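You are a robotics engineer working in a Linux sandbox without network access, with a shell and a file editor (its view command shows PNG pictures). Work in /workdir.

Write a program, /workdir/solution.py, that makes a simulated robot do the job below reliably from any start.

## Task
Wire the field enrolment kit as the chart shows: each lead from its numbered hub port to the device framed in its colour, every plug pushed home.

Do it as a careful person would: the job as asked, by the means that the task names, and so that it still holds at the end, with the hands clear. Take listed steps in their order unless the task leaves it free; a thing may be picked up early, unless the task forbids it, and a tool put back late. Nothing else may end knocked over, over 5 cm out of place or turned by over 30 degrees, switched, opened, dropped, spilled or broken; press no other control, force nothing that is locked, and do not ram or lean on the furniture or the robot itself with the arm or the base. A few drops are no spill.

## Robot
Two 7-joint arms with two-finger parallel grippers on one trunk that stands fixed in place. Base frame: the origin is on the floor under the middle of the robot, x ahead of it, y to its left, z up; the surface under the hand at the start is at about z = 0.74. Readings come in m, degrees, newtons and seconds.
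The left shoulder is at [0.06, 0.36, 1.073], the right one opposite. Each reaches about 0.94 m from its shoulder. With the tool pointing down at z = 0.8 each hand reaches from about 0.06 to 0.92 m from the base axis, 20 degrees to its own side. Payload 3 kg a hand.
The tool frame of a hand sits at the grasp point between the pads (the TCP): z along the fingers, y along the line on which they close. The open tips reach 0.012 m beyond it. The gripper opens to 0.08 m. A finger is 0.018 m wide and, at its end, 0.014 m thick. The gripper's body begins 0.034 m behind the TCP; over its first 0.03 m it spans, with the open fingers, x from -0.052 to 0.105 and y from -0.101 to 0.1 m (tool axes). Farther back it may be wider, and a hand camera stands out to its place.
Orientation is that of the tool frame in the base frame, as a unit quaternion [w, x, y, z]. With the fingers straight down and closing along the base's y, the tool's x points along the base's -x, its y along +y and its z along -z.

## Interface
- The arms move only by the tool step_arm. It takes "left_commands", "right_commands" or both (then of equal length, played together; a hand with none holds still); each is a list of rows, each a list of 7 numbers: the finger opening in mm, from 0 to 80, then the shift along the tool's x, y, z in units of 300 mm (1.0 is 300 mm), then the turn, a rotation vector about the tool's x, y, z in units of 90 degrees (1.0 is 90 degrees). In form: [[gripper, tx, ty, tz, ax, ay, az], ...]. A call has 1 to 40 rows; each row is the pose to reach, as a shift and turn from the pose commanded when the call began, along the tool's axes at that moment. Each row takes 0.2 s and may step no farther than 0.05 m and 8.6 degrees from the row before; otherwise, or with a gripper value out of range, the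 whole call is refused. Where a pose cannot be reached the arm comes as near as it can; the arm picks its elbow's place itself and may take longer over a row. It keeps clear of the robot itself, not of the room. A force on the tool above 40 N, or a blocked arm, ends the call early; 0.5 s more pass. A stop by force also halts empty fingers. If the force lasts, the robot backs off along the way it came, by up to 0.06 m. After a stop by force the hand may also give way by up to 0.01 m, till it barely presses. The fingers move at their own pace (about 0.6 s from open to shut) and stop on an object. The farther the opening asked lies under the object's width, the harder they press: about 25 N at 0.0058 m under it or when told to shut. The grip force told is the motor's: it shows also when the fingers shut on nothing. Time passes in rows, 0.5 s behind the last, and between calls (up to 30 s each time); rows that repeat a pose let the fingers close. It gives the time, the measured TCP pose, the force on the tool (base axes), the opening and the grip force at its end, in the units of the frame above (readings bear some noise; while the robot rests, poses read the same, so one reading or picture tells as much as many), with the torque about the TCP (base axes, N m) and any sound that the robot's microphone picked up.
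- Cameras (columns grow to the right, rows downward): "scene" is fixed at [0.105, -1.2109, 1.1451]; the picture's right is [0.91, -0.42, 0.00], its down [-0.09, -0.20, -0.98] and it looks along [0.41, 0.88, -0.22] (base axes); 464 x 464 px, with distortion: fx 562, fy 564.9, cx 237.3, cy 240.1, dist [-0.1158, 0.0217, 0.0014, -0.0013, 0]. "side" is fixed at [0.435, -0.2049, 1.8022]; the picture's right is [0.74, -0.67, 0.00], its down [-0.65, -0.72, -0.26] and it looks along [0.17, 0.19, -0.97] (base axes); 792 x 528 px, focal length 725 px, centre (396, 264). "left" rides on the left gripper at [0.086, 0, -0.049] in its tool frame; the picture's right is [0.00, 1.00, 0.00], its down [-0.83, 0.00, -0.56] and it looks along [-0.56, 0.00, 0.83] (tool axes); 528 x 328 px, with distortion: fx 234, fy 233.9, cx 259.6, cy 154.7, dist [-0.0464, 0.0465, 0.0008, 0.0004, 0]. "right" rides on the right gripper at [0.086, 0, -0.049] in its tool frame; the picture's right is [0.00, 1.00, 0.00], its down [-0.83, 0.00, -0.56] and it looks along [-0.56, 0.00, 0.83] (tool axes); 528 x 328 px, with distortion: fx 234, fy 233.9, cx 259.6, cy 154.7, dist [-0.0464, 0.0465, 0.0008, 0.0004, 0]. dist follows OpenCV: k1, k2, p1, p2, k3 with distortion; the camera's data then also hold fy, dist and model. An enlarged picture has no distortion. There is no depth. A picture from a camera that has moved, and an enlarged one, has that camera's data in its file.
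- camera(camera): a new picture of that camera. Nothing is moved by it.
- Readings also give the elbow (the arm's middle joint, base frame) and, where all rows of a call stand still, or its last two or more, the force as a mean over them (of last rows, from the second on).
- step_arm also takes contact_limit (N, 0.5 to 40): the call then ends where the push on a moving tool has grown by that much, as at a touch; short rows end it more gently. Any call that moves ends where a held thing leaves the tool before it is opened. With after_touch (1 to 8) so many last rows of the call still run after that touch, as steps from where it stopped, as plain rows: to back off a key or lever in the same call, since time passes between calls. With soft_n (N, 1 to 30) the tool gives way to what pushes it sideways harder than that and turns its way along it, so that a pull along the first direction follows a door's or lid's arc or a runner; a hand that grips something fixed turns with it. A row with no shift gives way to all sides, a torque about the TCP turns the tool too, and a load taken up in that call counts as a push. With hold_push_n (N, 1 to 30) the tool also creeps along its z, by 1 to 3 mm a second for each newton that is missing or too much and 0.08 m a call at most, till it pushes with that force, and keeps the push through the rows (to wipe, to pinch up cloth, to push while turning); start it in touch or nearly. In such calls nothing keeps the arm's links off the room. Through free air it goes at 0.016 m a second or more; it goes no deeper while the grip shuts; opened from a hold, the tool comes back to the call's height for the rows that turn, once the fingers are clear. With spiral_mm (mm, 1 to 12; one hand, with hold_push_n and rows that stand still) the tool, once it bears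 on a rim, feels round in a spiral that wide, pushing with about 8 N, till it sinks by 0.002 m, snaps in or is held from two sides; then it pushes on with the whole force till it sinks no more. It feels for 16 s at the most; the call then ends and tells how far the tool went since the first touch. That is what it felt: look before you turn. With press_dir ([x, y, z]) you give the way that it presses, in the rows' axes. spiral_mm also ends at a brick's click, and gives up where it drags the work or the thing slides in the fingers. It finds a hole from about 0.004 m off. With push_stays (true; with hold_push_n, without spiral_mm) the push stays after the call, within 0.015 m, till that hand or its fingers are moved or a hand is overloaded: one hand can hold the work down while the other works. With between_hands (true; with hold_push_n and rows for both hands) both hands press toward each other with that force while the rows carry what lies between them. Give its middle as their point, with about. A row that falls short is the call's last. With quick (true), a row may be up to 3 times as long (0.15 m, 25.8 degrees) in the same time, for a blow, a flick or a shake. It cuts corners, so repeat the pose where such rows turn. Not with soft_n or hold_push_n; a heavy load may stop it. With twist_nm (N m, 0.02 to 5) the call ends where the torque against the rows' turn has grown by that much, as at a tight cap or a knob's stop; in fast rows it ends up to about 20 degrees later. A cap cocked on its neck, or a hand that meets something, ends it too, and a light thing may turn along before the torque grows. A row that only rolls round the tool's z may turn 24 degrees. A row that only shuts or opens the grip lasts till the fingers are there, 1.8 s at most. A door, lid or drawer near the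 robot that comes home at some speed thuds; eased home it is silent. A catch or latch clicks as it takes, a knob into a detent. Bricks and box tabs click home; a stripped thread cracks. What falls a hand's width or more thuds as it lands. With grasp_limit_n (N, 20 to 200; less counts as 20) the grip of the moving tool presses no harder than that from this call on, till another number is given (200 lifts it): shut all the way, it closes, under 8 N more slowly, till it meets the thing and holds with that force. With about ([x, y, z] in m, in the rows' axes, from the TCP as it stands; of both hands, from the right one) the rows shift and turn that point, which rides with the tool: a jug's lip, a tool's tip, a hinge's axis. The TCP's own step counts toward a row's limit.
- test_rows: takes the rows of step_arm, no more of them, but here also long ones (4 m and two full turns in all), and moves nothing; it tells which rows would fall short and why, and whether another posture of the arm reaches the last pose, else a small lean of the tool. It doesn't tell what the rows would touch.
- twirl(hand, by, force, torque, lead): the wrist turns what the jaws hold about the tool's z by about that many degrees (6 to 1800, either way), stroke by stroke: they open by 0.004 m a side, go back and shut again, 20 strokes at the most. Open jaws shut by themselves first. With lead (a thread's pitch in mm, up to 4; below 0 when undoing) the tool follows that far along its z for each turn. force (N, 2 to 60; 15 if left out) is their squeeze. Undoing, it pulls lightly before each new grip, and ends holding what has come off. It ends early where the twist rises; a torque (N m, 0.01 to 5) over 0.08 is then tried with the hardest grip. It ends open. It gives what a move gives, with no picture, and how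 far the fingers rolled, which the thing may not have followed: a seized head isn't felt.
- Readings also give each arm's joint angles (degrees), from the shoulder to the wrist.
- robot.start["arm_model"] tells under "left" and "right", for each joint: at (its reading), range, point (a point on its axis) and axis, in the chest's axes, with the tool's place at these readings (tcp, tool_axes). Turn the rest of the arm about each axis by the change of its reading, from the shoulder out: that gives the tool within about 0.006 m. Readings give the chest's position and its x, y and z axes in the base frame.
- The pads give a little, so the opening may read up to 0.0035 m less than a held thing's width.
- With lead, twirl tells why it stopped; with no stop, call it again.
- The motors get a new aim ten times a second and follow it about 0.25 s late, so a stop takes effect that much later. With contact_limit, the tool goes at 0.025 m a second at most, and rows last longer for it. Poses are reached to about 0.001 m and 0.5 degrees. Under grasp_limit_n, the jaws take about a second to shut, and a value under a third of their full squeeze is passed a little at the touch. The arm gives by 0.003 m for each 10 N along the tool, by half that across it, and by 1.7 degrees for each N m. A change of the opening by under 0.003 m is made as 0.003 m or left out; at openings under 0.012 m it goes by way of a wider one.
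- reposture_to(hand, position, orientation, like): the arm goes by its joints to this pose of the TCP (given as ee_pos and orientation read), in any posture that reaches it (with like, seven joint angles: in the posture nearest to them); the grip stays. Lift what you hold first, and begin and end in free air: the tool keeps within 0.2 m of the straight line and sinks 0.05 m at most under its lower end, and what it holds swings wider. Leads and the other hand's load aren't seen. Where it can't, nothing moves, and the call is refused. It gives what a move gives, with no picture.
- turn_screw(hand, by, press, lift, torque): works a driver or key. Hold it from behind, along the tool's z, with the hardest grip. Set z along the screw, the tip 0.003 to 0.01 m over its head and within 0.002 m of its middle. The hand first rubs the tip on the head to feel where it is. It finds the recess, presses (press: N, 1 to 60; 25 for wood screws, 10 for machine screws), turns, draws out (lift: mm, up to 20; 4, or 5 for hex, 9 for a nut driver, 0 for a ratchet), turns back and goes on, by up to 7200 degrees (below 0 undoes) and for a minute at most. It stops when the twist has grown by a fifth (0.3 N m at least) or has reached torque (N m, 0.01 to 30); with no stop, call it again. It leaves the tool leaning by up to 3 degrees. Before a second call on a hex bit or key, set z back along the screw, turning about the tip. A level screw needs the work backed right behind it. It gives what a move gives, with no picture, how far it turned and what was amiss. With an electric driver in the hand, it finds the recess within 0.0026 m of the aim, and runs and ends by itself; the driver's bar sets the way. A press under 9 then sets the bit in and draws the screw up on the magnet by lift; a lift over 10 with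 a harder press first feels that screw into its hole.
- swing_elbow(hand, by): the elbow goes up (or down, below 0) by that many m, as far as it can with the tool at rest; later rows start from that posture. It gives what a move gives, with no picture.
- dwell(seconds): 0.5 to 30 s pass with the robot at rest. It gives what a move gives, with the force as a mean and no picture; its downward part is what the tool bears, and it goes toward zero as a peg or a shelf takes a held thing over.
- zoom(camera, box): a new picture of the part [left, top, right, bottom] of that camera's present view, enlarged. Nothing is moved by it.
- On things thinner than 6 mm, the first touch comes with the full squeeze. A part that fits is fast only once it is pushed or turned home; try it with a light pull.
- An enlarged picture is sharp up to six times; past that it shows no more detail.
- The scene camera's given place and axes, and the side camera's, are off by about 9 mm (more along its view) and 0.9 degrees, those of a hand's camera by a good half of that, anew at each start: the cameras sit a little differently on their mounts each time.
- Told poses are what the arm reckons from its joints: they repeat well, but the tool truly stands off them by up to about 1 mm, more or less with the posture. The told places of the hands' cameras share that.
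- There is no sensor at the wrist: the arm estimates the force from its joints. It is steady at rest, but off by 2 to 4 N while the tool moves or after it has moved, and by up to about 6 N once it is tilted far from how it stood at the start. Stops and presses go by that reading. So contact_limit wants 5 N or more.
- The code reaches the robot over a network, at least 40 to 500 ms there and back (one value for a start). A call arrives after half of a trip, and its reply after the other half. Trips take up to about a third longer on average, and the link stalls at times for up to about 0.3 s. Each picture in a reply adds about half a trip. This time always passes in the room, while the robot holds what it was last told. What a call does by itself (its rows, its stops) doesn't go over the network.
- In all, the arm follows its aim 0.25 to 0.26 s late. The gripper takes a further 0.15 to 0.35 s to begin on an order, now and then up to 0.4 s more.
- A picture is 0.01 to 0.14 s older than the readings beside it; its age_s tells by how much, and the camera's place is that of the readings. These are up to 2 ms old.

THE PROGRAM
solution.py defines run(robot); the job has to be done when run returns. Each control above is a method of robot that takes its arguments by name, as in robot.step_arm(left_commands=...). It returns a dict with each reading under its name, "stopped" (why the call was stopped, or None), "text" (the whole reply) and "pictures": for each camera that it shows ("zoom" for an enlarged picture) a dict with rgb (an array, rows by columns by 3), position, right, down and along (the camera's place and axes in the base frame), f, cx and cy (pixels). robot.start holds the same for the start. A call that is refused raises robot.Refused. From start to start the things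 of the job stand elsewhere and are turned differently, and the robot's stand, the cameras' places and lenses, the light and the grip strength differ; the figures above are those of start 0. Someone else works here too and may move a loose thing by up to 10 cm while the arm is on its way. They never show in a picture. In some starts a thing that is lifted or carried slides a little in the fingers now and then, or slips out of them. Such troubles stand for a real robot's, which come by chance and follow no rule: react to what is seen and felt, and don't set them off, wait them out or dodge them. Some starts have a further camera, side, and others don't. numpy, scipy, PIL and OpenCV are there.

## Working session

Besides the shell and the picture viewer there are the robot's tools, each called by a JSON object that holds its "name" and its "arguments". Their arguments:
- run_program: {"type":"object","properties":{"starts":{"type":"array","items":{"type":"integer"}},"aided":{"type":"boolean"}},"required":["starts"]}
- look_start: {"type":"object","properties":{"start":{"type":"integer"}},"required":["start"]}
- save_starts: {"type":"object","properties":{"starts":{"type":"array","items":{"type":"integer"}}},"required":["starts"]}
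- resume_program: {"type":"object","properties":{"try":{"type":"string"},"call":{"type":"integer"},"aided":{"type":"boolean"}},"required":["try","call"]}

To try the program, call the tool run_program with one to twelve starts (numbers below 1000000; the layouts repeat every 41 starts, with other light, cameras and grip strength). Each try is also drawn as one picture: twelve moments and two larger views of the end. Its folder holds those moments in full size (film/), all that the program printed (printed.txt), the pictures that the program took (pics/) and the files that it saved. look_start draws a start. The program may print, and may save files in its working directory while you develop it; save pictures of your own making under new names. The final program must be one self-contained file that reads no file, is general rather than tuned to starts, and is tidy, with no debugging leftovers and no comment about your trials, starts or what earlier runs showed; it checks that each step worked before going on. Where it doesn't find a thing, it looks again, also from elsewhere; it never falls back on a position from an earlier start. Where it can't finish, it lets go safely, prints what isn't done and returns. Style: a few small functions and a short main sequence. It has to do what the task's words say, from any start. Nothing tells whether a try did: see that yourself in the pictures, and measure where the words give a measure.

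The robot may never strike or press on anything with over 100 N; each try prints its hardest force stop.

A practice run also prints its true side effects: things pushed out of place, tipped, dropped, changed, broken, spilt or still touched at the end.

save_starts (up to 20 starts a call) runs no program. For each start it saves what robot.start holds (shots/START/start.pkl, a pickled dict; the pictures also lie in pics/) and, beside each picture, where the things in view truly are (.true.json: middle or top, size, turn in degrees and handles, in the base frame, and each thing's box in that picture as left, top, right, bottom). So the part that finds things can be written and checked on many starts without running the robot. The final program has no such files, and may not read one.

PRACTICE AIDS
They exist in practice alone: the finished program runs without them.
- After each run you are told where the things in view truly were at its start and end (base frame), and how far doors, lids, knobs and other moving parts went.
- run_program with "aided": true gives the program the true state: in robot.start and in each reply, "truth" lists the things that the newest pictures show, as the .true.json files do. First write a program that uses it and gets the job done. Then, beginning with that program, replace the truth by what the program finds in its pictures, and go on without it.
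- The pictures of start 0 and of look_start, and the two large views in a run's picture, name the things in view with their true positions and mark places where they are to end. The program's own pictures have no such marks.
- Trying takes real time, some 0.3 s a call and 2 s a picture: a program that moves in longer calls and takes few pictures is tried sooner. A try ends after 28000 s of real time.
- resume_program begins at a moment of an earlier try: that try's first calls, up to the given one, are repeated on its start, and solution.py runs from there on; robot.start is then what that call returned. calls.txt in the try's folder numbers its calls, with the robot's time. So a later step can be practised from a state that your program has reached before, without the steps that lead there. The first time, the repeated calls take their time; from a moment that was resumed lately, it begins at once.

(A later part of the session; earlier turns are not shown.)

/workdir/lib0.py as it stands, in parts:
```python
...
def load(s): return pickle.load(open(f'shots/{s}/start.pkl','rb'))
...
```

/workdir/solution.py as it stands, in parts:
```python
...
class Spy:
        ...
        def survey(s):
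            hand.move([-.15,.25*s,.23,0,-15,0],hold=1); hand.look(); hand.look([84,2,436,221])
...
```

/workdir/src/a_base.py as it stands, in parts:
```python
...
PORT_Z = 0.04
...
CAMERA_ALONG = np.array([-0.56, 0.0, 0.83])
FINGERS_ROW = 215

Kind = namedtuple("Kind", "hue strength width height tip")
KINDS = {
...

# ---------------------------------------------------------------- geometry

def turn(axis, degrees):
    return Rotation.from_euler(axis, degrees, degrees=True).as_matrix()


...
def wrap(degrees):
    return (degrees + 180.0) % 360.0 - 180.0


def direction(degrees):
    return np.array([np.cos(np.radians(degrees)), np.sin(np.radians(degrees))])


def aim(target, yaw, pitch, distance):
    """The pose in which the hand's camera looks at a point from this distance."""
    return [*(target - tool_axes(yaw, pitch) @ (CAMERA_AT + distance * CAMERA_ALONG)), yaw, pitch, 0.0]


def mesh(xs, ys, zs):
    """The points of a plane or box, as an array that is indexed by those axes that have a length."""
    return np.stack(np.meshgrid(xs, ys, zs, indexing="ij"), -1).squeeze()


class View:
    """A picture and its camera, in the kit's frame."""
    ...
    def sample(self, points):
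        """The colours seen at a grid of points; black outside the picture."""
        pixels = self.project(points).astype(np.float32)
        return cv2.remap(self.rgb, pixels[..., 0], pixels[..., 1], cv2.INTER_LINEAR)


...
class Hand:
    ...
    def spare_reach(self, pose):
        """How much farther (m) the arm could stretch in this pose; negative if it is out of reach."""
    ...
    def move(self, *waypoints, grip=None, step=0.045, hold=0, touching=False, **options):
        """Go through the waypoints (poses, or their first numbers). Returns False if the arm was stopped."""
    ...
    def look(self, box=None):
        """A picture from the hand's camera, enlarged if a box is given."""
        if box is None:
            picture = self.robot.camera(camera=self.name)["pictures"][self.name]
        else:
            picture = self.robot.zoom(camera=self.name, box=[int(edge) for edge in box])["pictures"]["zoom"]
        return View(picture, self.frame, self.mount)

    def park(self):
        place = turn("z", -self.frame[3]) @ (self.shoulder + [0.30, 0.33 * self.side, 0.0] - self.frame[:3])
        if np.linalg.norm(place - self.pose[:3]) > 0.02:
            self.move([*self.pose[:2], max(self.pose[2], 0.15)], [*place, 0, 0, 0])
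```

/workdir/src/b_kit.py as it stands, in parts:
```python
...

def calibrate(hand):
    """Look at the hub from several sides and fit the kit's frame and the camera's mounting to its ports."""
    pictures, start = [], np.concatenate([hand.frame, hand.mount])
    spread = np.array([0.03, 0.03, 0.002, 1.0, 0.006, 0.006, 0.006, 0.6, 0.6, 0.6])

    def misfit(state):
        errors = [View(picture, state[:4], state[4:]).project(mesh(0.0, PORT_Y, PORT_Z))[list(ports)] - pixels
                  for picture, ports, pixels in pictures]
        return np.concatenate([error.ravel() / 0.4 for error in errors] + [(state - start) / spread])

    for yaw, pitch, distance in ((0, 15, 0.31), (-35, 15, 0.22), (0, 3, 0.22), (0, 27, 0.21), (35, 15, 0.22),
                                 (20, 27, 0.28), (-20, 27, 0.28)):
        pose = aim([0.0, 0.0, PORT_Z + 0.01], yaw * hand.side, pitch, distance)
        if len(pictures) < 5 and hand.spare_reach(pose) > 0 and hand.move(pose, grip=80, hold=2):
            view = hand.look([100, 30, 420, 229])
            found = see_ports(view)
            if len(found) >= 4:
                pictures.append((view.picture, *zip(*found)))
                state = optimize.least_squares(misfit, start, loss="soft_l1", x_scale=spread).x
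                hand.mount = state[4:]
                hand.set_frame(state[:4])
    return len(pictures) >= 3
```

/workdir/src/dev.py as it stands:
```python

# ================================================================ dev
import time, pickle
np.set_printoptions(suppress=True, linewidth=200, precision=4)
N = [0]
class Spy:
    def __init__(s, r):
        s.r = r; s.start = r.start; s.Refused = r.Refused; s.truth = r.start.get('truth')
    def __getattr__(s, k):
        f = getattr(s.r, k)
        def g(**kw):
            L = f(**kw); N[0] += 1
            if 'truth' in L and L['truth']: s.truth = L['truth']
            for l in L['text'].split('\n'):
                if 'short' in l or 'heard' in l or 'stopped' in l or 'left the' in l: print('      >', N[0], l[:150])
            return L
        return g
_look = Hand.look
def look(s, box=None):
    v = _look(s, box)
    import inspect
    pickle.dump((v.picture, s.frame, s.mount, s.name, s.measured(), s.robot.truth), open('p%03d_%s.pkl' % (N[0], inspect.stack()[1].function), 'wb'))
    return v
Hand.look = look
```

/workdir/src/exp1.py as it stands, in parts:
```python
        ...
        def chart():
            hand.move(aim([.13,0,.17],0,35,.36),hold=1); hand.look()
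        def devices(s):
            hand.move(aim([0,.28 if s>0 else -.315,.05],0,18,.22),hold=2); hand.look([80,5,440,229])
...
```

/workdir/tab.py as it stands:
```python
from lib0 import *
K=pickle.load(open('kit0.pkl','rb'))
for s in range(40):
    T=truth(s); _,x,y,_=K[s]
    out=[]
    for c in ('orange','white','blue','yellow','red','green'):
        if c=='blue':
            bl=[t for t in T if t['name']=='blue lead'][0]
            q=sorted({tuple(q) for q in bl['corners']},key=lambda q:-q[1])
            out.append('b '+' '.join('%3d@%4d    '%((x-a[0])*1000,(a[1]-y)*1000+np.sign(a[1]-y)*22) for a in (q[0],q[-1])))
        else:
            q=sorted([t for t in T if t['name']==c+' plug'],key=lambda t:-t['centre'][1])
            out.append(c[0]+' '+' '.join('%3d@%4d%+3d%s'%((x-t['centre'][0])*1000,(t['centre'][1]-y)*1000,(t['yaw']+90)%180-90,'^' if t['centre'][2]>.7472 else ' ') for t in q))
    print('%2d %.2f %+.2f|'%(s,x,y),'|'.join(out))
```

View /workdir/v/m.png

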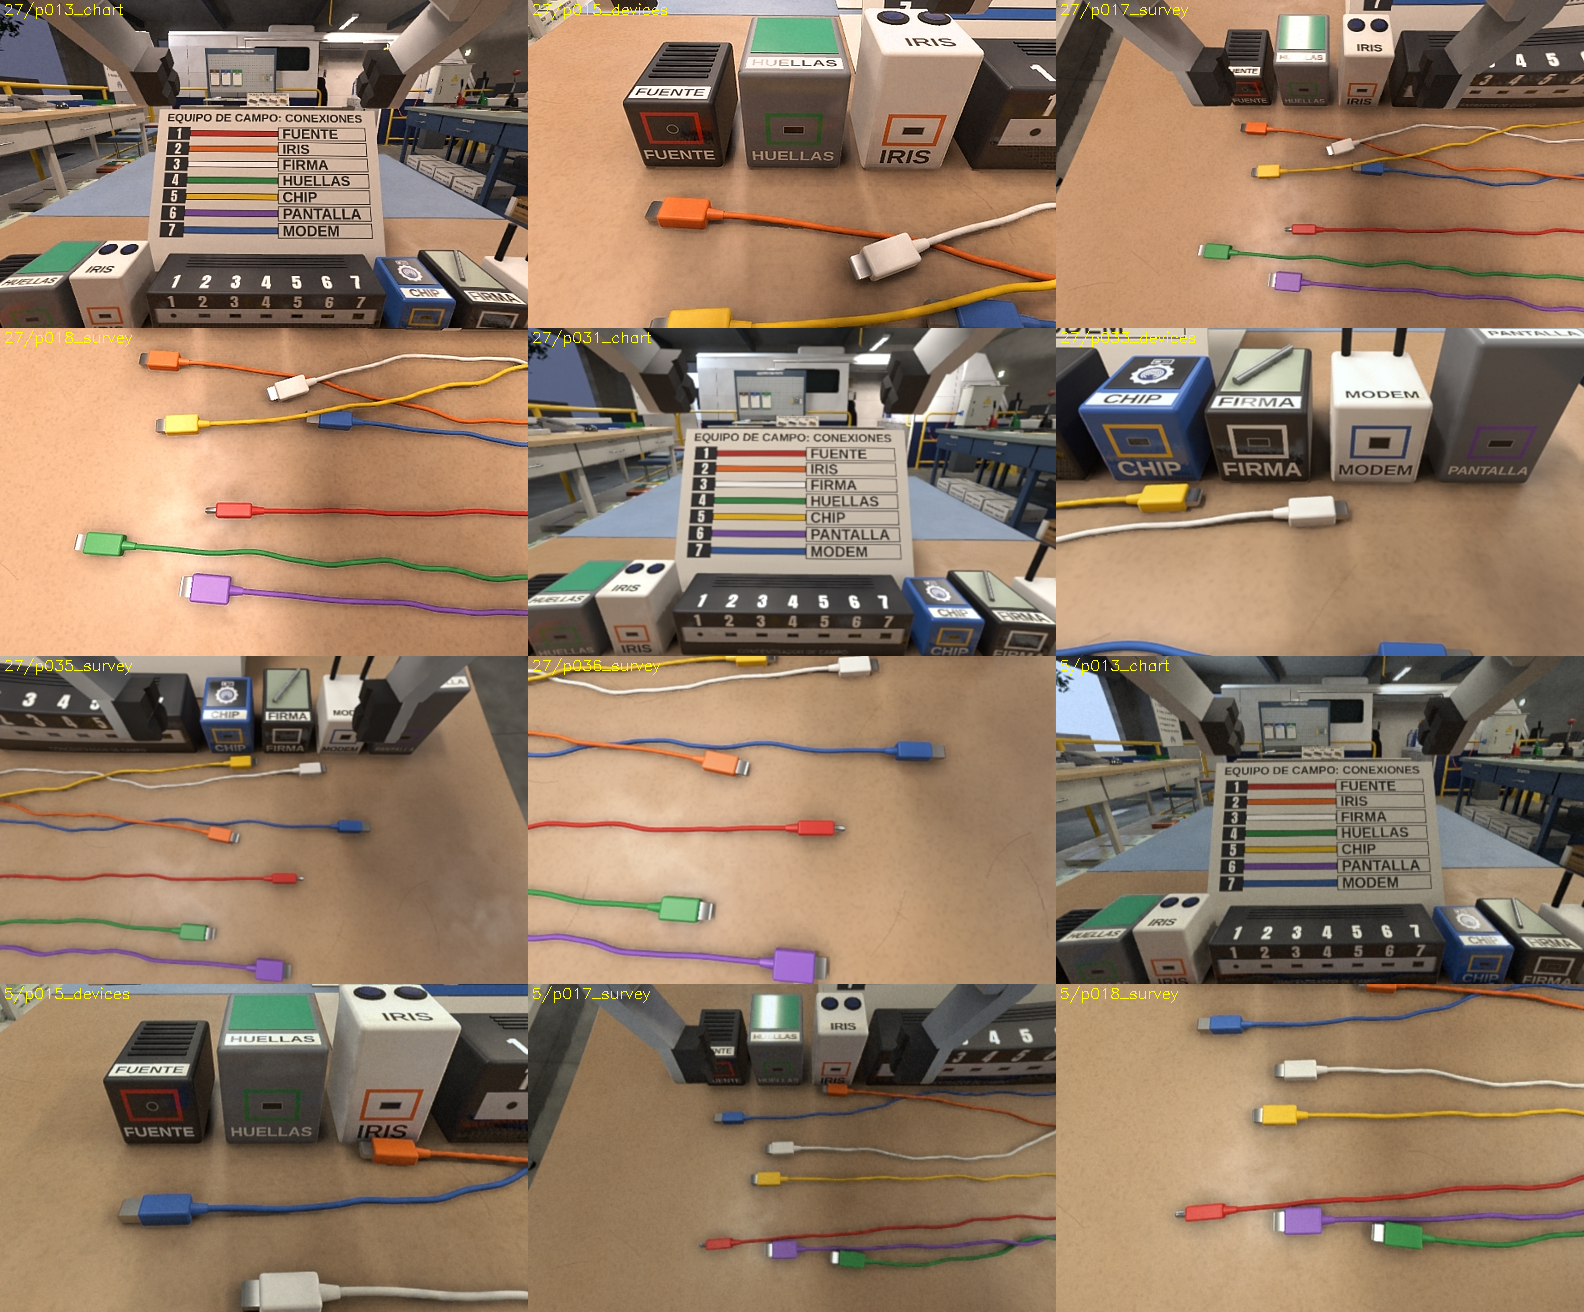

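```bash
cd /workdir; cat src/a_base.py src/b_kit.py src/dev.py src/exp1.py > solution.py; cat > dv.py <<'E'
import pickle, numpy as np, cv2, glob
import solution as S
def V(f):
    d=pickle.load(open(f,'rb')); v=S.View(d[0],d[1],d[2]); v.d=d; return v
def u8(a): return np.ascontiguousarray(np.clip(a,0,255).astype(np.uint8)[...,::-1])
def sheet(ims,cols,out='v/m.png'):
    ims=list(ims)
    H=max(i.shape[0] for i in ims); W=max(i.shape[1] for i in ims)
    ims=[np.pad(i,((0,H-i.shape[0]),(0,W-i.shape[1]),(0,0))) for i in ims]
    while len(ims)%cols: ims.append(ims[0]*0)
    cv2.imwrite(out,np.vstack([np.hstack(ims[i:i+cols]) for i in range(0,len(ims),cols)]))
def tk(v,name=None):
    "truth in kit frame"
    out=[]
    for t in v.d[5] or []:
        if 'plug' in t['name']:
            c=S.turn('z',-v.d[1][3])@(np.array(t['centre'])-v.d[1][:3]); out.append((t['name'].split()[0],c,S.wrap(t['yaw']+90-v.d[1][3]),t['tilt']))
    return out
E
python - <<'E'
from dv import *
ims=[]
for f in sorted(glob.glob('runs/010*/*devices.pkl')):
    v=V(f); s=1 if v.d[3]=='left' else -1
    ys=np.arange(.48,.14,-.00025) if s>0 else np.arange(-.14,-.48,-.00025)
    im=u8(v.sample(S.mesh(0,ys,np.arange(.07,.01,-.00025))).transpose(1,0,2))
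    cv2.line(im,(0,120),(1360,120),(0,255,255),1)
    for k in range(0,1360,40): cv2.line(im,(k,0),(k,10),(0,255,255),1)
    ims.append(im)
c=[u8(V(f).sample(S.mesh(.14,np.arange(.17,-.17,-.001),np.arange(.34,.04,-.001))).transpose(1,0,2)) for f in sorted(glob.glob('runs/010*/*chart.pkl'))]
sheet(ims+[np.hstack(c)],1)
E
```

```text
(no output)
```

View /workdir/v/m.png

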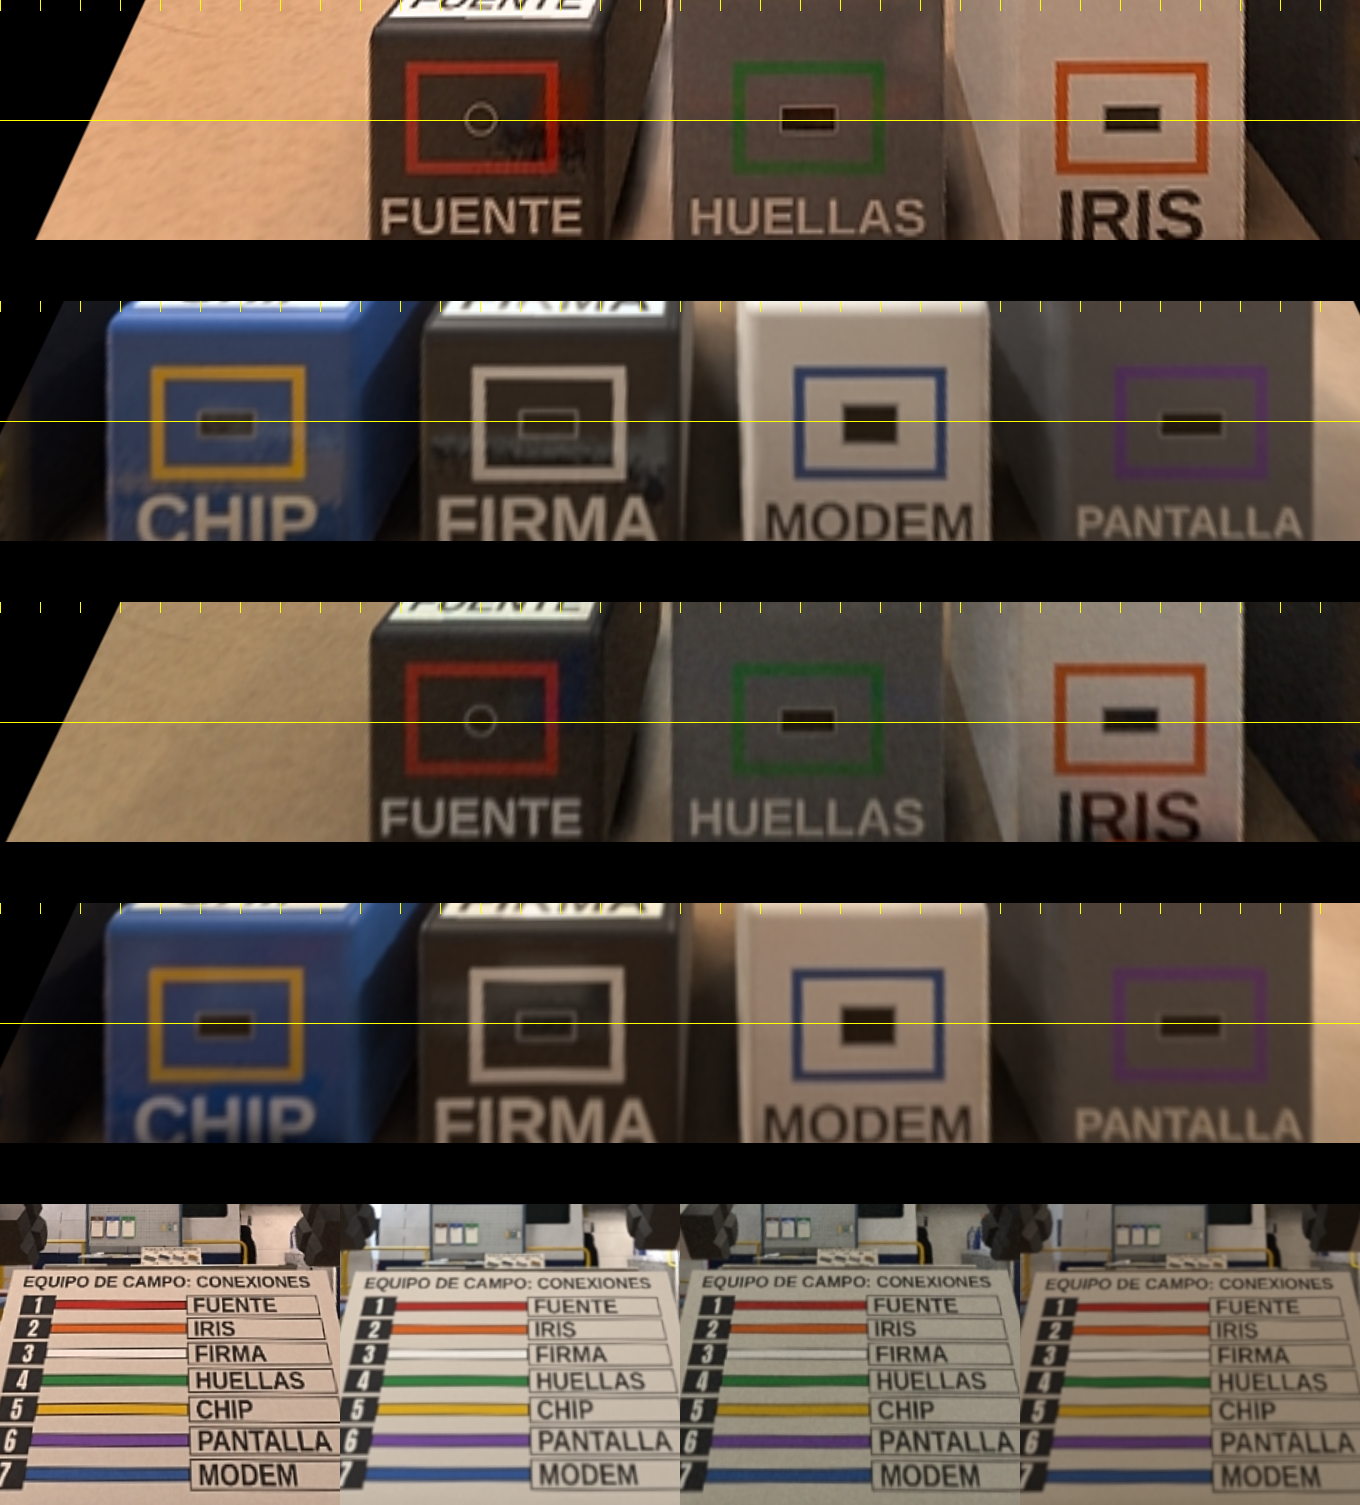

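```bash
cd /workdir; python - <<'E'
s=open('src/a_base.py').read()
a=s.index('Kind = namedtuple'); b=s.index('# ---------------------------------------------------------------- geometry')
s=s[:a]+'''# A lead's colour against the table's (hue, strength), its plugs' size and the height of its device.
Kind = namedtuple("Kind", "hue strength width height tip device")
KINDS = {
    "red": Kind(-29, 0.65, 0.012, 0.012, 0.010, 0.063),
    "orange": Kind(-5, 0.62, 0.017, 0.011, 0.009, 0.101),
    "yellow": Kind(30, 0.60, 0.017, 0.011, 0.009, 0.068),
    "green": Kind(120, 0.52, 0.017, 0.011, 0.009, 0.086),
    "white": Kind(180, 0.25, 0.017, 0.011, 0.009, 0.066),
    "blue": Kind(-167, 0.85, 0.015, 0.013, 0.013, 0.071),
    "purple": Kind(-144, 0.62, 0.021, 0.011, 0.009, 0.111),
}
HUB_HEIGHT = 0.076
HALF_BODY = 0.015
Plug = namedtuple("Plug", "colour x y heading score")


'''+s[b:]
s=s.replace('FINGERS_ROW = 215\n','')
open('src/a_base.py','w').write(s)
s=open('src/b_kit.py').read()
s=s.replace('[0.03, 0.03, 0.002, 1.0,','[0.03, 0.03, 0.0005, 0.03,')
s=s[:s.index('def calibrate')]+s[s.index('def calibrate'):].rstrip()+'''


def chroma(rgb, table):
    """Colours against the table's: hue and strength as a complex number, and the brightness."""
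    ratio = (rgb + 4) / (table + 4)
    light = ratio.mean(-1)
    red, green, blue = np.moveaxis(ratio, -1, 0)
    return ((red - blue) / 2 ** 0.5 + 1j * (2 * green - red - blue) / 6 ** 0.5) / light, light


def table_colour(view):
    colours = view.sample(mesh(np.arange(-0.3, -0.02, 0.005), np.arange(-0.5, 0.5, 0.005), 0.0)).reshape(-1, 3)
    return np.median(colours[colours[:, 0] > 1.25 * colours[:, 2]], 0)


def name_colours(tints):
    """Give each of these tints the name of a different lead; also returns the worst mismatch."""
    known = np.array([kind.strength * np.exp(1j * np.radians(kind.hue)) for kind in KINDS.values()])
    mismatch = np.abs(np.asarray(tints)[:, None] - known)
    rows, columns = optimize.linear_sum_assignment(mismatch ** 2)
    return [list(KINDS)[column] for column in columns], mismatch[rows, columns].max()


def see_chart(view):
    """The colours of the chart's bars from the first line down, or None."""
    ys, zs = np.arange(-0.17, 0.17, 0.001), np.arange(0.30, 0.06, -0.001)
    sheet = view.sample(mesh(0.075, ys, zs) + np.outer(zs, [0.45, 0, 0]))
    paper = np.median(sheet.reshape(-1, 3), 0)
    bars = ndimage.binary_opening(np.abs(chroma(sheet, paper)[0]) > 0.25, np.ones((80, 4)))
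    if bars.sum() < 2000:
        return None
    across = np.flatnonzero(bars.sum(1) > 0.5 * bars.sum(1).max())
    dark = sheet[across[-1] + 3:across[-1] + 22].mean(2).min(0) < 0.6 * paper.mean()
    labels, _ = ndimage.label(ndimage.binary_closing(dark, np.ones(7)))
    numbers = np.flatnonzero(labels == labels[int(np.median(np.nonzero(bars)[1]))])
    lines = (numbers[0] + (np.arange(7) + 0.5) * len(numbers) / 7).astype(int)
    colours = np.median(sheet[across[10:-10]][:, lines], 0)
    names, mismatch = name_colours(chroma(colours, paper * [1.2, 1.0, 0.82])[0])
    return names if mismatch < 0.45 else None


def read_chart(hand):
    for yaw, pitch, distance in ((0, 35, 0.36), (-15, 30, 0.40), (15, 40, 0.40)):
        hand.move(aim([0.13, 0.0, 0.17], yaw, pitch, distance), hold=1)
        names = see_chart(hand.look())
        if names:
            return names
    return None


def see_frames(view, side):
    """The coloured frames on the devices at one side of the hub, as (y, z, tint)."""
    pitch = 0.0005
    ys, zs = side * np.arange(0.15, 0.50, pitch), PORT_Z + np.arange(-0.024, 0.024, pitch)
    face = cv2.GaussianBlur(view.sample(mesh(0.0, ys, zs)), (0, 0), 1.0)
    shade, contrasts, colours = np.log(face + 20), [], []
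    for axis, offset, size in ((0, 35, (4, 44, 1)), (1, 25, (64, 4, 1))):
        line = ndimage.uniform_filter(shade, size)
        ridge = [line - np.roll(line, step, axis) for step in (-6, 6)]
        ridge = np.where(ridge[0] * ridge[1] > 0, (ridge[0] + ridge[1]) / 2, 0)
        contrasts += [np.roll(ridge, step, axis) for step in (-offset, offset)]
        colours += [np.roll(ndimage.uniform_filter(face, size), step, axis) for step in (-offset, offset)]
    mean = np.mean(contrasts, 0)
    strength = np.linalg.norm(mean, axis=-1)
    score = np.min(np.sum(contrasts * mean, -1), 0) / (strength + 1e-6)
    score[:, :28] = score[:, -28:] = 0
    frames = []
    for i, j in np.argwhere((score == ndimage.maximum_filter(score, (101, 101))) & (score > 0.09)):
        weight = np.maximum(strength[i - 4:i + 5, j - 4:j + 5] - 0.7 * strength[i, j], 0)
        if weight.shape == (9, 9):
            di, dj = np.array(ndimage.center_of_mass(weight)) - 4
            tint = chroma(np.median([colour[i, j] for colour in colours], 0), table_colour(view))[0]
            frames.append((ys[i] + side * pitch * di, zs[j] + pitch * dj, tint))
    return frames


def nearest_hand(hands, pose):
    """The hand that reaches this pose best; the others make way."""
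    hand = max(hands, key=lambda each: each.spare_reach(np.array(pose)))
    return take_turn(hands, hand)


def take_turn(hands, hand):
    for other in hands:
        if other is not hand:
            other.park()
    return hand


def find_devices(hands):
    """The y of each colour's device socket, or None."""
    frames = []
    for yaw, pitch, distance in ((0, 18, 0.23), (0, 28, 0.28), (15, 22, 0.26)):
        for side in (1, -1):
            pose = aim([0.0, 0.31 * side, 0.05], yaw * side, pitch, distance)
            hand = nearest_hand(hands, pose)
            hand.move(pose, hold=2)
            frames += [frame for frame in see_frames(hand.look([80, 5, 440, 229]), side)
                       if all(abs(frame[0] - known[0]) > 0.03 for known in frames)]
        if len(frames) == len(KINDS):
            return dict(zip(name_colours([tint for _, _, tint in frames])[0], [y for y, _, _ in frames]))
    return None

'''
open('src/b_kit.py','w').write(s)
E
cat > src/c_scene.py <<'E'

# ---------------------------------------------------------------- seeing the leads

def lead_masks(top, table):
    """For each colour, how surely (0 to 1) each pixel of a top view shows that lead."""
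    tint, light = chroma(top, table)
    bare = ((np.abs(tint) < 0.16) & (light > 0.3)).astype(np.float32)[..., None]
    nearby = cv2.blur(top * bare, (51, 51)) + 0.02 * table
    nearby /= cv2.blur(bare, (51, 51))[..., None] + 0.02
    hue, strength = np.degrees(np.angle(tint)), np.abs(tint)
    vivid = [name for name in KINDS if name != "white"]
    off_hue = np.stack([np.abs(wrap(hue - KINDS[name].hue)) for name in vivid])
    nearest = np.where((off_hue.min(0) < 35) & (light > 0.15), off_hue.argmin(0), -1)
    masks = {name: np.clip((strength / KINDS[name].strength - 0.4) / 0.3, 0, 1) * (nearest == index)
             for index, name in enumerate(vivid)}
    pale, bright = chroma(top, nearby)
    masks["white"] = (np.clip((-pale.real - 0.06) / 0.07, 0, 1) * np.clip((bright - 0.85) / 0.25, 0, 1)
                      * (strength < 0.48) * (np.abs(tint.imag) < 0.11))
    return masks


def along(plug, forward, sideways):
    """Points (x, y) given ahead of and to the left of a plug's middle."""
    cos, sin = direction(plug.heading)
    return np.stack([plug.x + forward * cos - sideways * sin, plug.y + forward * sin + sideways * cos], -1)


class Scene:
    """A map of the table in front of the kit, in millimetres: a mask for each lead, and the loose plugs."""

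    def __init__(self, xs=(-0.37, -0.002), ys=(-0.66, 0.66)):
        self.points = mesh(np.arange(*xs, 0.001), np.arange(*ys, 0.001), 0.0055)
        self.masks = {name: np.zeros(self.points.shape[:2], np.float32) for name in KINDS}
        self.seen_from = np.full(self.points.shape[:2], np.inf)
        self.plugs = []

    def read(self, mask, points):
        index = np.moveaxis((points - self.points[0, 0, :2]) / 0.001, -1, 0)
        return ndimage.map_coordinates(mask, index, order=1)

    def others(self, colour):
        return np.max([mask for name, mask in self.masks.items() if name != colour], 0)

    def add(self, view, colours=KINDS):
        top = view.sample(self.points)
        visible = ndimage.minimum_filter(top.sum(2), 5) > 0
        distance = np.where(visible, np.linalg.norm(self.points - view.origin, axis=-1), np.inf)
        closer, self.seen_from = distance < self.seen_from, np.minimum(distance, self.seen_from)
        for name, mask in lead_masks(top, table_colour(view)).items():
            mask = (mask * visible).astype(np.float32)
            self.masks[name][closer] = mask[closer]
            if name in colours:
                self.plugs += self.find_plugs(name, mask, view)
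        kept = []
        for plug in sorted(self.plugs, key=lambda each: -each.score):
            if all(np.hypot(plug.x - other.x, plug.y - other.y) > (0.024 if plug.colour == other.colour else 0.008)
                   for other in kept):
                kept.append(plug)
        self.plugs = kept
        return self

    def find_plugs(self, colour, mask, view):
        bulk = cv2.GaussianBlur(mask, (0, 0), 4.0)
        peaks = np.argwhere((bulk == cv2.dilate(bulk, np.ones((21, 21)))) & (bulk > 0.55))
        peaks = sorted(peaks, key=lambda peak: -bulk[tuple(peak)])[:8]
        plugs = [self.fit_plug(colour, mask, view, *self.points[tuple(peak)][:2]) for peak in peaks]
        return [plug for plug in plugs if plug.score > 0.5]

    def fit_plug(self, colour, mask, view, x, y):
        """Fit the outline of a plug's body, with the cord leaving it at the back, to a lead's mask."""
        kind, heading = KINDS[colour], 0.0
        smear = (np.array([x, y]) - view.origin[:2]) / view.origin[2] * (kind.height / 2 - 0.001)
        unit = np.linspace(-1, 1, 5)
        for reach, swing, count in ((0.009, 180, 37), (0.003, 12, 9), (0.001, 3, 7)):
            shifts = np.linspace(-reach, reach, 7)
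            trials = mesh(x + shifts, y + shifts, heading + np.linspace(-swing, swing, count)).reshape(-1, 3)
            plugs = Plug(colour, *trials.T[..., None], 0)
            cos, sin = direction(plugs.heading)
            long = HALF_BODY + np.abs(smear[0] * cos + smear[1] * sin)
            wide = kind.width / 2 + np.abs(smear[1] * cos - smear[0] * sin)

            def mean(forward, sideways):
                return self.read(mask, along(plugs, forward, sideways)).mean(1)

            def edges(gap):
                ends = np.array([-0.36, 0.36]) * kind.width
                return (mean(0.011 * unit, wide + gap) + mean(0.011 * unit, -wide - gap)
                        + 0.7 * mean(long + gap, ends * 0.8) + 0.7 * mean(-long - gap, ends)) / 3.4

            cord = mean(-0.030 + 0.008 * unit, 0.0) - mean(0.034 + 0.006 * unit, 0.0)
            scores = 0.55 * edges(-0.0015) + 0.25 * mean(0.012 * unit, 0.0) - 0.6 * edges(0.002) + 0.2 * cord
            x, y, heading = trials[scores.argmax()]
        return Plug(colour, x, y, wrap(heading), scores.max())

    def trace(self, plug, length=0.16):
        """Points every 4 mm along the cord behind a plug."""
        points, heading = [along(plug, -0.024, 0.0)], plug.heading + 180
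        across = np.linspace(-0.006, 0.006, 13)
        while len(points) * 0.004 < length:
            ahead = Plug(plug.colour, *points[-1], heading, 0)
            weight = self.read(self.masks[plug.colour], along(ahead, 0.004, across))
            offset = weight @ across / (weight.sum() + 0.5)
            points.append(along(ahead, 0.004, offset))
            heading += 0.3 * np.degrees(offset / 0.004)
        return np.array(points)

E
cat > b.sh <<'E'
#!/bin/bash
cd /workdir; cat src/[a-f]_*.py "$@" > solution.py
E
chmod +x b.sh; mv src/dev.py src/xdev.py; ./b.sh; python - <<'E'
from dv import *
import time
for f in sorted(glob.glob('runs/010*/*chart.pkl')): print(S.see_chart(V(f)))
for f in sorted(glob.glob('runs/010*/*devices.pkl')):
    v=V(f); t=time.time(); fr=S.see_frames(v,1 if v.d[3]=='left' else -1); print([(round(y*1e3,1),round(z*1e3,1),round(np.degrees(np.angle(c))),round(abs(c),2)) for y,z,c in fr], S.name_colours([c for _,_,c in fr]),time.time()-t)
for f in sorted(glob.glob('runs/010*/*survey.pkl'))[::2]:
    v=V(f); t=time.time(); sc=S.Scene().add(v); T=tk(v); print(f,time.time()-t)
    for p in sc.plugs:
        m=[((np.array([p.x,p.y])-c[:2])*1e3).round(1).tolist()+[round(S.wrap(p.heading-h))] for n,c,h,_ in T if n==p.colour and np.hypot(p.x-c[0],p.y-c[1])<.03]
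        print('  %7s %4.0f %4.0f %4.0f %.2f'%(p.colour,p.x*1e3,p.y*1e3,p.heading,p.score),m)
E
```

```text
None
['red', 'orange', 'white', 'green', 'yellow', 'purple', 'blue']
['red', 'orange', 'white', 'green', 'yellow', 'purple', 'blue']
['red', 'orange', 'white', 'green', 'yellow', 'purple', 'blue']
[(np.float64(197.4), np.float64(40.8), -9, np.float32(0.67)), (np.float64(278.2), np.float64(40.9), 110, np.float32(0.43)), (np.float64(359.9), np.float64(40.9), -28, np.float32(0.69))] (['orange', 'green', 'red'], np.float64(0.11904837306220079)) 0.07682538032531738
[(np.float64(-197.2), np.float64(39.9), 19, np.float32(0.45)), (np.float64(-277.4), np.float64(39.7), -171, np.float32(0.17)), (np.float64(-357.7), np.float64(39.8), -163, np.float32(0.53)), (np.float64(-437.9), np.float64(40.0), -137, np.float32(0.52))] (['yellow', 'white', 'blue', 'purple'], np.float64(0.32858584941785457)) 0.07422256469726562
[(np.float64(197.8), np.float64(41.0), -16, np.float32(0.53)), (np.float64(278.5), np.float64(41.0), 123, np.float32(0.45)), (np.float64(359.9), np.float64(41.0), -29, np.float32(0.7))] (['orange', 'green', 'red'], np.float64(0.14158531261402432)) 0.06317830085754395
[(np.float64(-196.7), np.float64(39.9), 23, np.float32(0.29)), (np.float64(-276.9), np.float64(39.9), -171, np.float32(0.24)), (np.float64(-357.2), np.float64(39.9), -162, np.float32(0.53)), (np.float64(-437.6), np.float64(40.0), -139, np.float32(0.55))] (['yellow', 'white', 'blue', 'purple'], np.float64(0.32731391768003404)) 0.06433463096618652
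runs/010_start27/p017_survey.pkl 0.5689723491668701
   purple -245  289   86 1.00 []
   orange  -41  347   86 0.97 [[-0.5, 0.0, 0]]
    green -213  378   87 0.96 [[-1.2, 2.0, 1]]
      red -185  273   88 0.88 [[0.4, 0.0, -2]]
    white  -69  223  108 0.85 [[1.2, -0.0, -2]]
     blue -101  182   82 0.81 []
   yellow -109  322   93 0.81 [[-0.7, -0.8, 0]]
   yellow  -47    9  -60 0.50 []
runs/010_start27/p035_survey.pkl 0.4092216491699219
   purple -286 -256  -95 1.00 []
      red -186 -273  -89 0.99 [[-0.1, -0.8, 1]]
     blue -117 -362  -90 0.97 []
    green -248 -167  -95 0.90 [[-0.7, 0.7, -1]]
    white  -27 -313  -82 0.85 [[2.7, -1.4, 3]]
   yellow  -17 -212  -87 0.84 [[1.8, -0.7, 0]]
   orange -130 -189 -101 0.79 [[-0.3, 1.0, 1]]
    white  -35  105   89 0.51 []
runs/010_start5/p017_survey.pkl 0.32619500160217285
   purple -235  267   90 1.00 []
   yellow -147  288   90 0.99 [[0.5, -0.9, 0]]
      red -227  346   94 0.98 [[1.4, 0.0, 0]]
    green -246  188   85 0.96 [[0.9, -0.0, 2]]
     blue  -56  344   90 0.94 []
    white -102  271   86 0.85 [[3.8, 0.2, -6]]
   orange  -10  190   85 0.77 [[1.2, 0.3, 0]]
   orange  -15  117  -90 0.51 []
runs/010_start5/p035_survey.pkl 0.6394569873809814
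   purple -275 -269 -114 1.00 []
   yellow -145 -257  -89 1.00 [[-1.5, -0.2, 1]]
   orange  -98 -344  -85 0.97 [[-1.1, -0.5, 0]]
    green -239 -353  -90 0.97 [[-1.7, -1.4, 1]]
      red -188 -199  -86 0.97 [[-1.6, 0.0, 0]]
    white  -54 -263  -90 0.93 [[0.5, -1.1, 0]]
     blue  -10 -197  -82 0.75 []
```

```bash
cd /workdir; python - <<'E'
from dv import *
from solution import *
ims=[]
for f in sorted(glob.glob('runs/010*/*chart.pkl')):
    view=V(f)
    ys, zs = np.arange(-0.17, 0.17, 0.001), np.arange(0.30, 0.06, -0.001)
    sheet_ = view.sample(mesh(0.075, ys, zs) + np.outer(zs, [0.45, 0, 0]))
    paper = np.median(sheet_.reshape(-1, 3), 0)
    bars = ndimage.binary_opening(np.abs(chroma(sheet_, paper)[0]) > 0.25, np.ones((80, 4)))
    ims+= [u8(sheet_).transpose(1,0,2), u8(bars[...,None]*np.full(3,255)).transpose(1,0,2)]
sheet(ims,4)
E
sed -i 's/_,x,y,_=K\[s\]/_,x,y,_=K[s]; x=round((x-.035)\/.05)*.05+.035; y=round(y\/.05)*.05/' tab.py; python tab.py | python -c "
import sys,re
for l in sys.stdin:
    p=l.split('|'); o=[]
    for q in p[1:]:
        m=re.findall(r'(-?\d+)@ *(-?\d+)',q)
        if min(int(a) for a,b in m)<36 and max(int(a) for a,b in m)<50: o.append(q.strip())
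    if o: print(p[0],o)
"
```

```text
 0 0.79 -0.10 ['o  26@ 354 -2   43@-190 -5^']
 2 0.69 +0.00 ['o  28@ 175 +0   29@-370 +0']
 3 0.74 +0.05 ['b  17@ 300      12@-243']
 4 0.79 +0.00 ['w  27@ 186 +2   11@-359 +2']
 7 0.69 +0.10 ['b  38@ 172      26@-372']
 9 0.64 +0.00 ['o  35@ 345 -1   43@-199 -7']
10 0.69 +0.05 ['w  17@ 238 -1   26@-307 -1']
11 0.59 +0.50 ['o  23@ 170 +1   17@-375 +1']
13 0.69 +0.05 ['w  26@ 246 +0   25@-299 -1']
16 0.74 -0.05 ['b  22@ 366      21@-177']
25 0.69 -0.05 ['w  29@ 271 +2   24@-274 +0']
28 0.74 -0.15 ['b  12@ 358      29@-185']
29 0.74 -0.05 ['b  29@ 351      27@-188']
31 0.64 +0.00 ['w  47@ 290 +2   25@-254 +2']
32 0.64 +0.10 ['w  12@ 196 -2   35@-347 -2', 'b  29@ 361      39@-182']
39 0.69 +0.05 ['w  33@ 301 +1   21@-242 -9']
```

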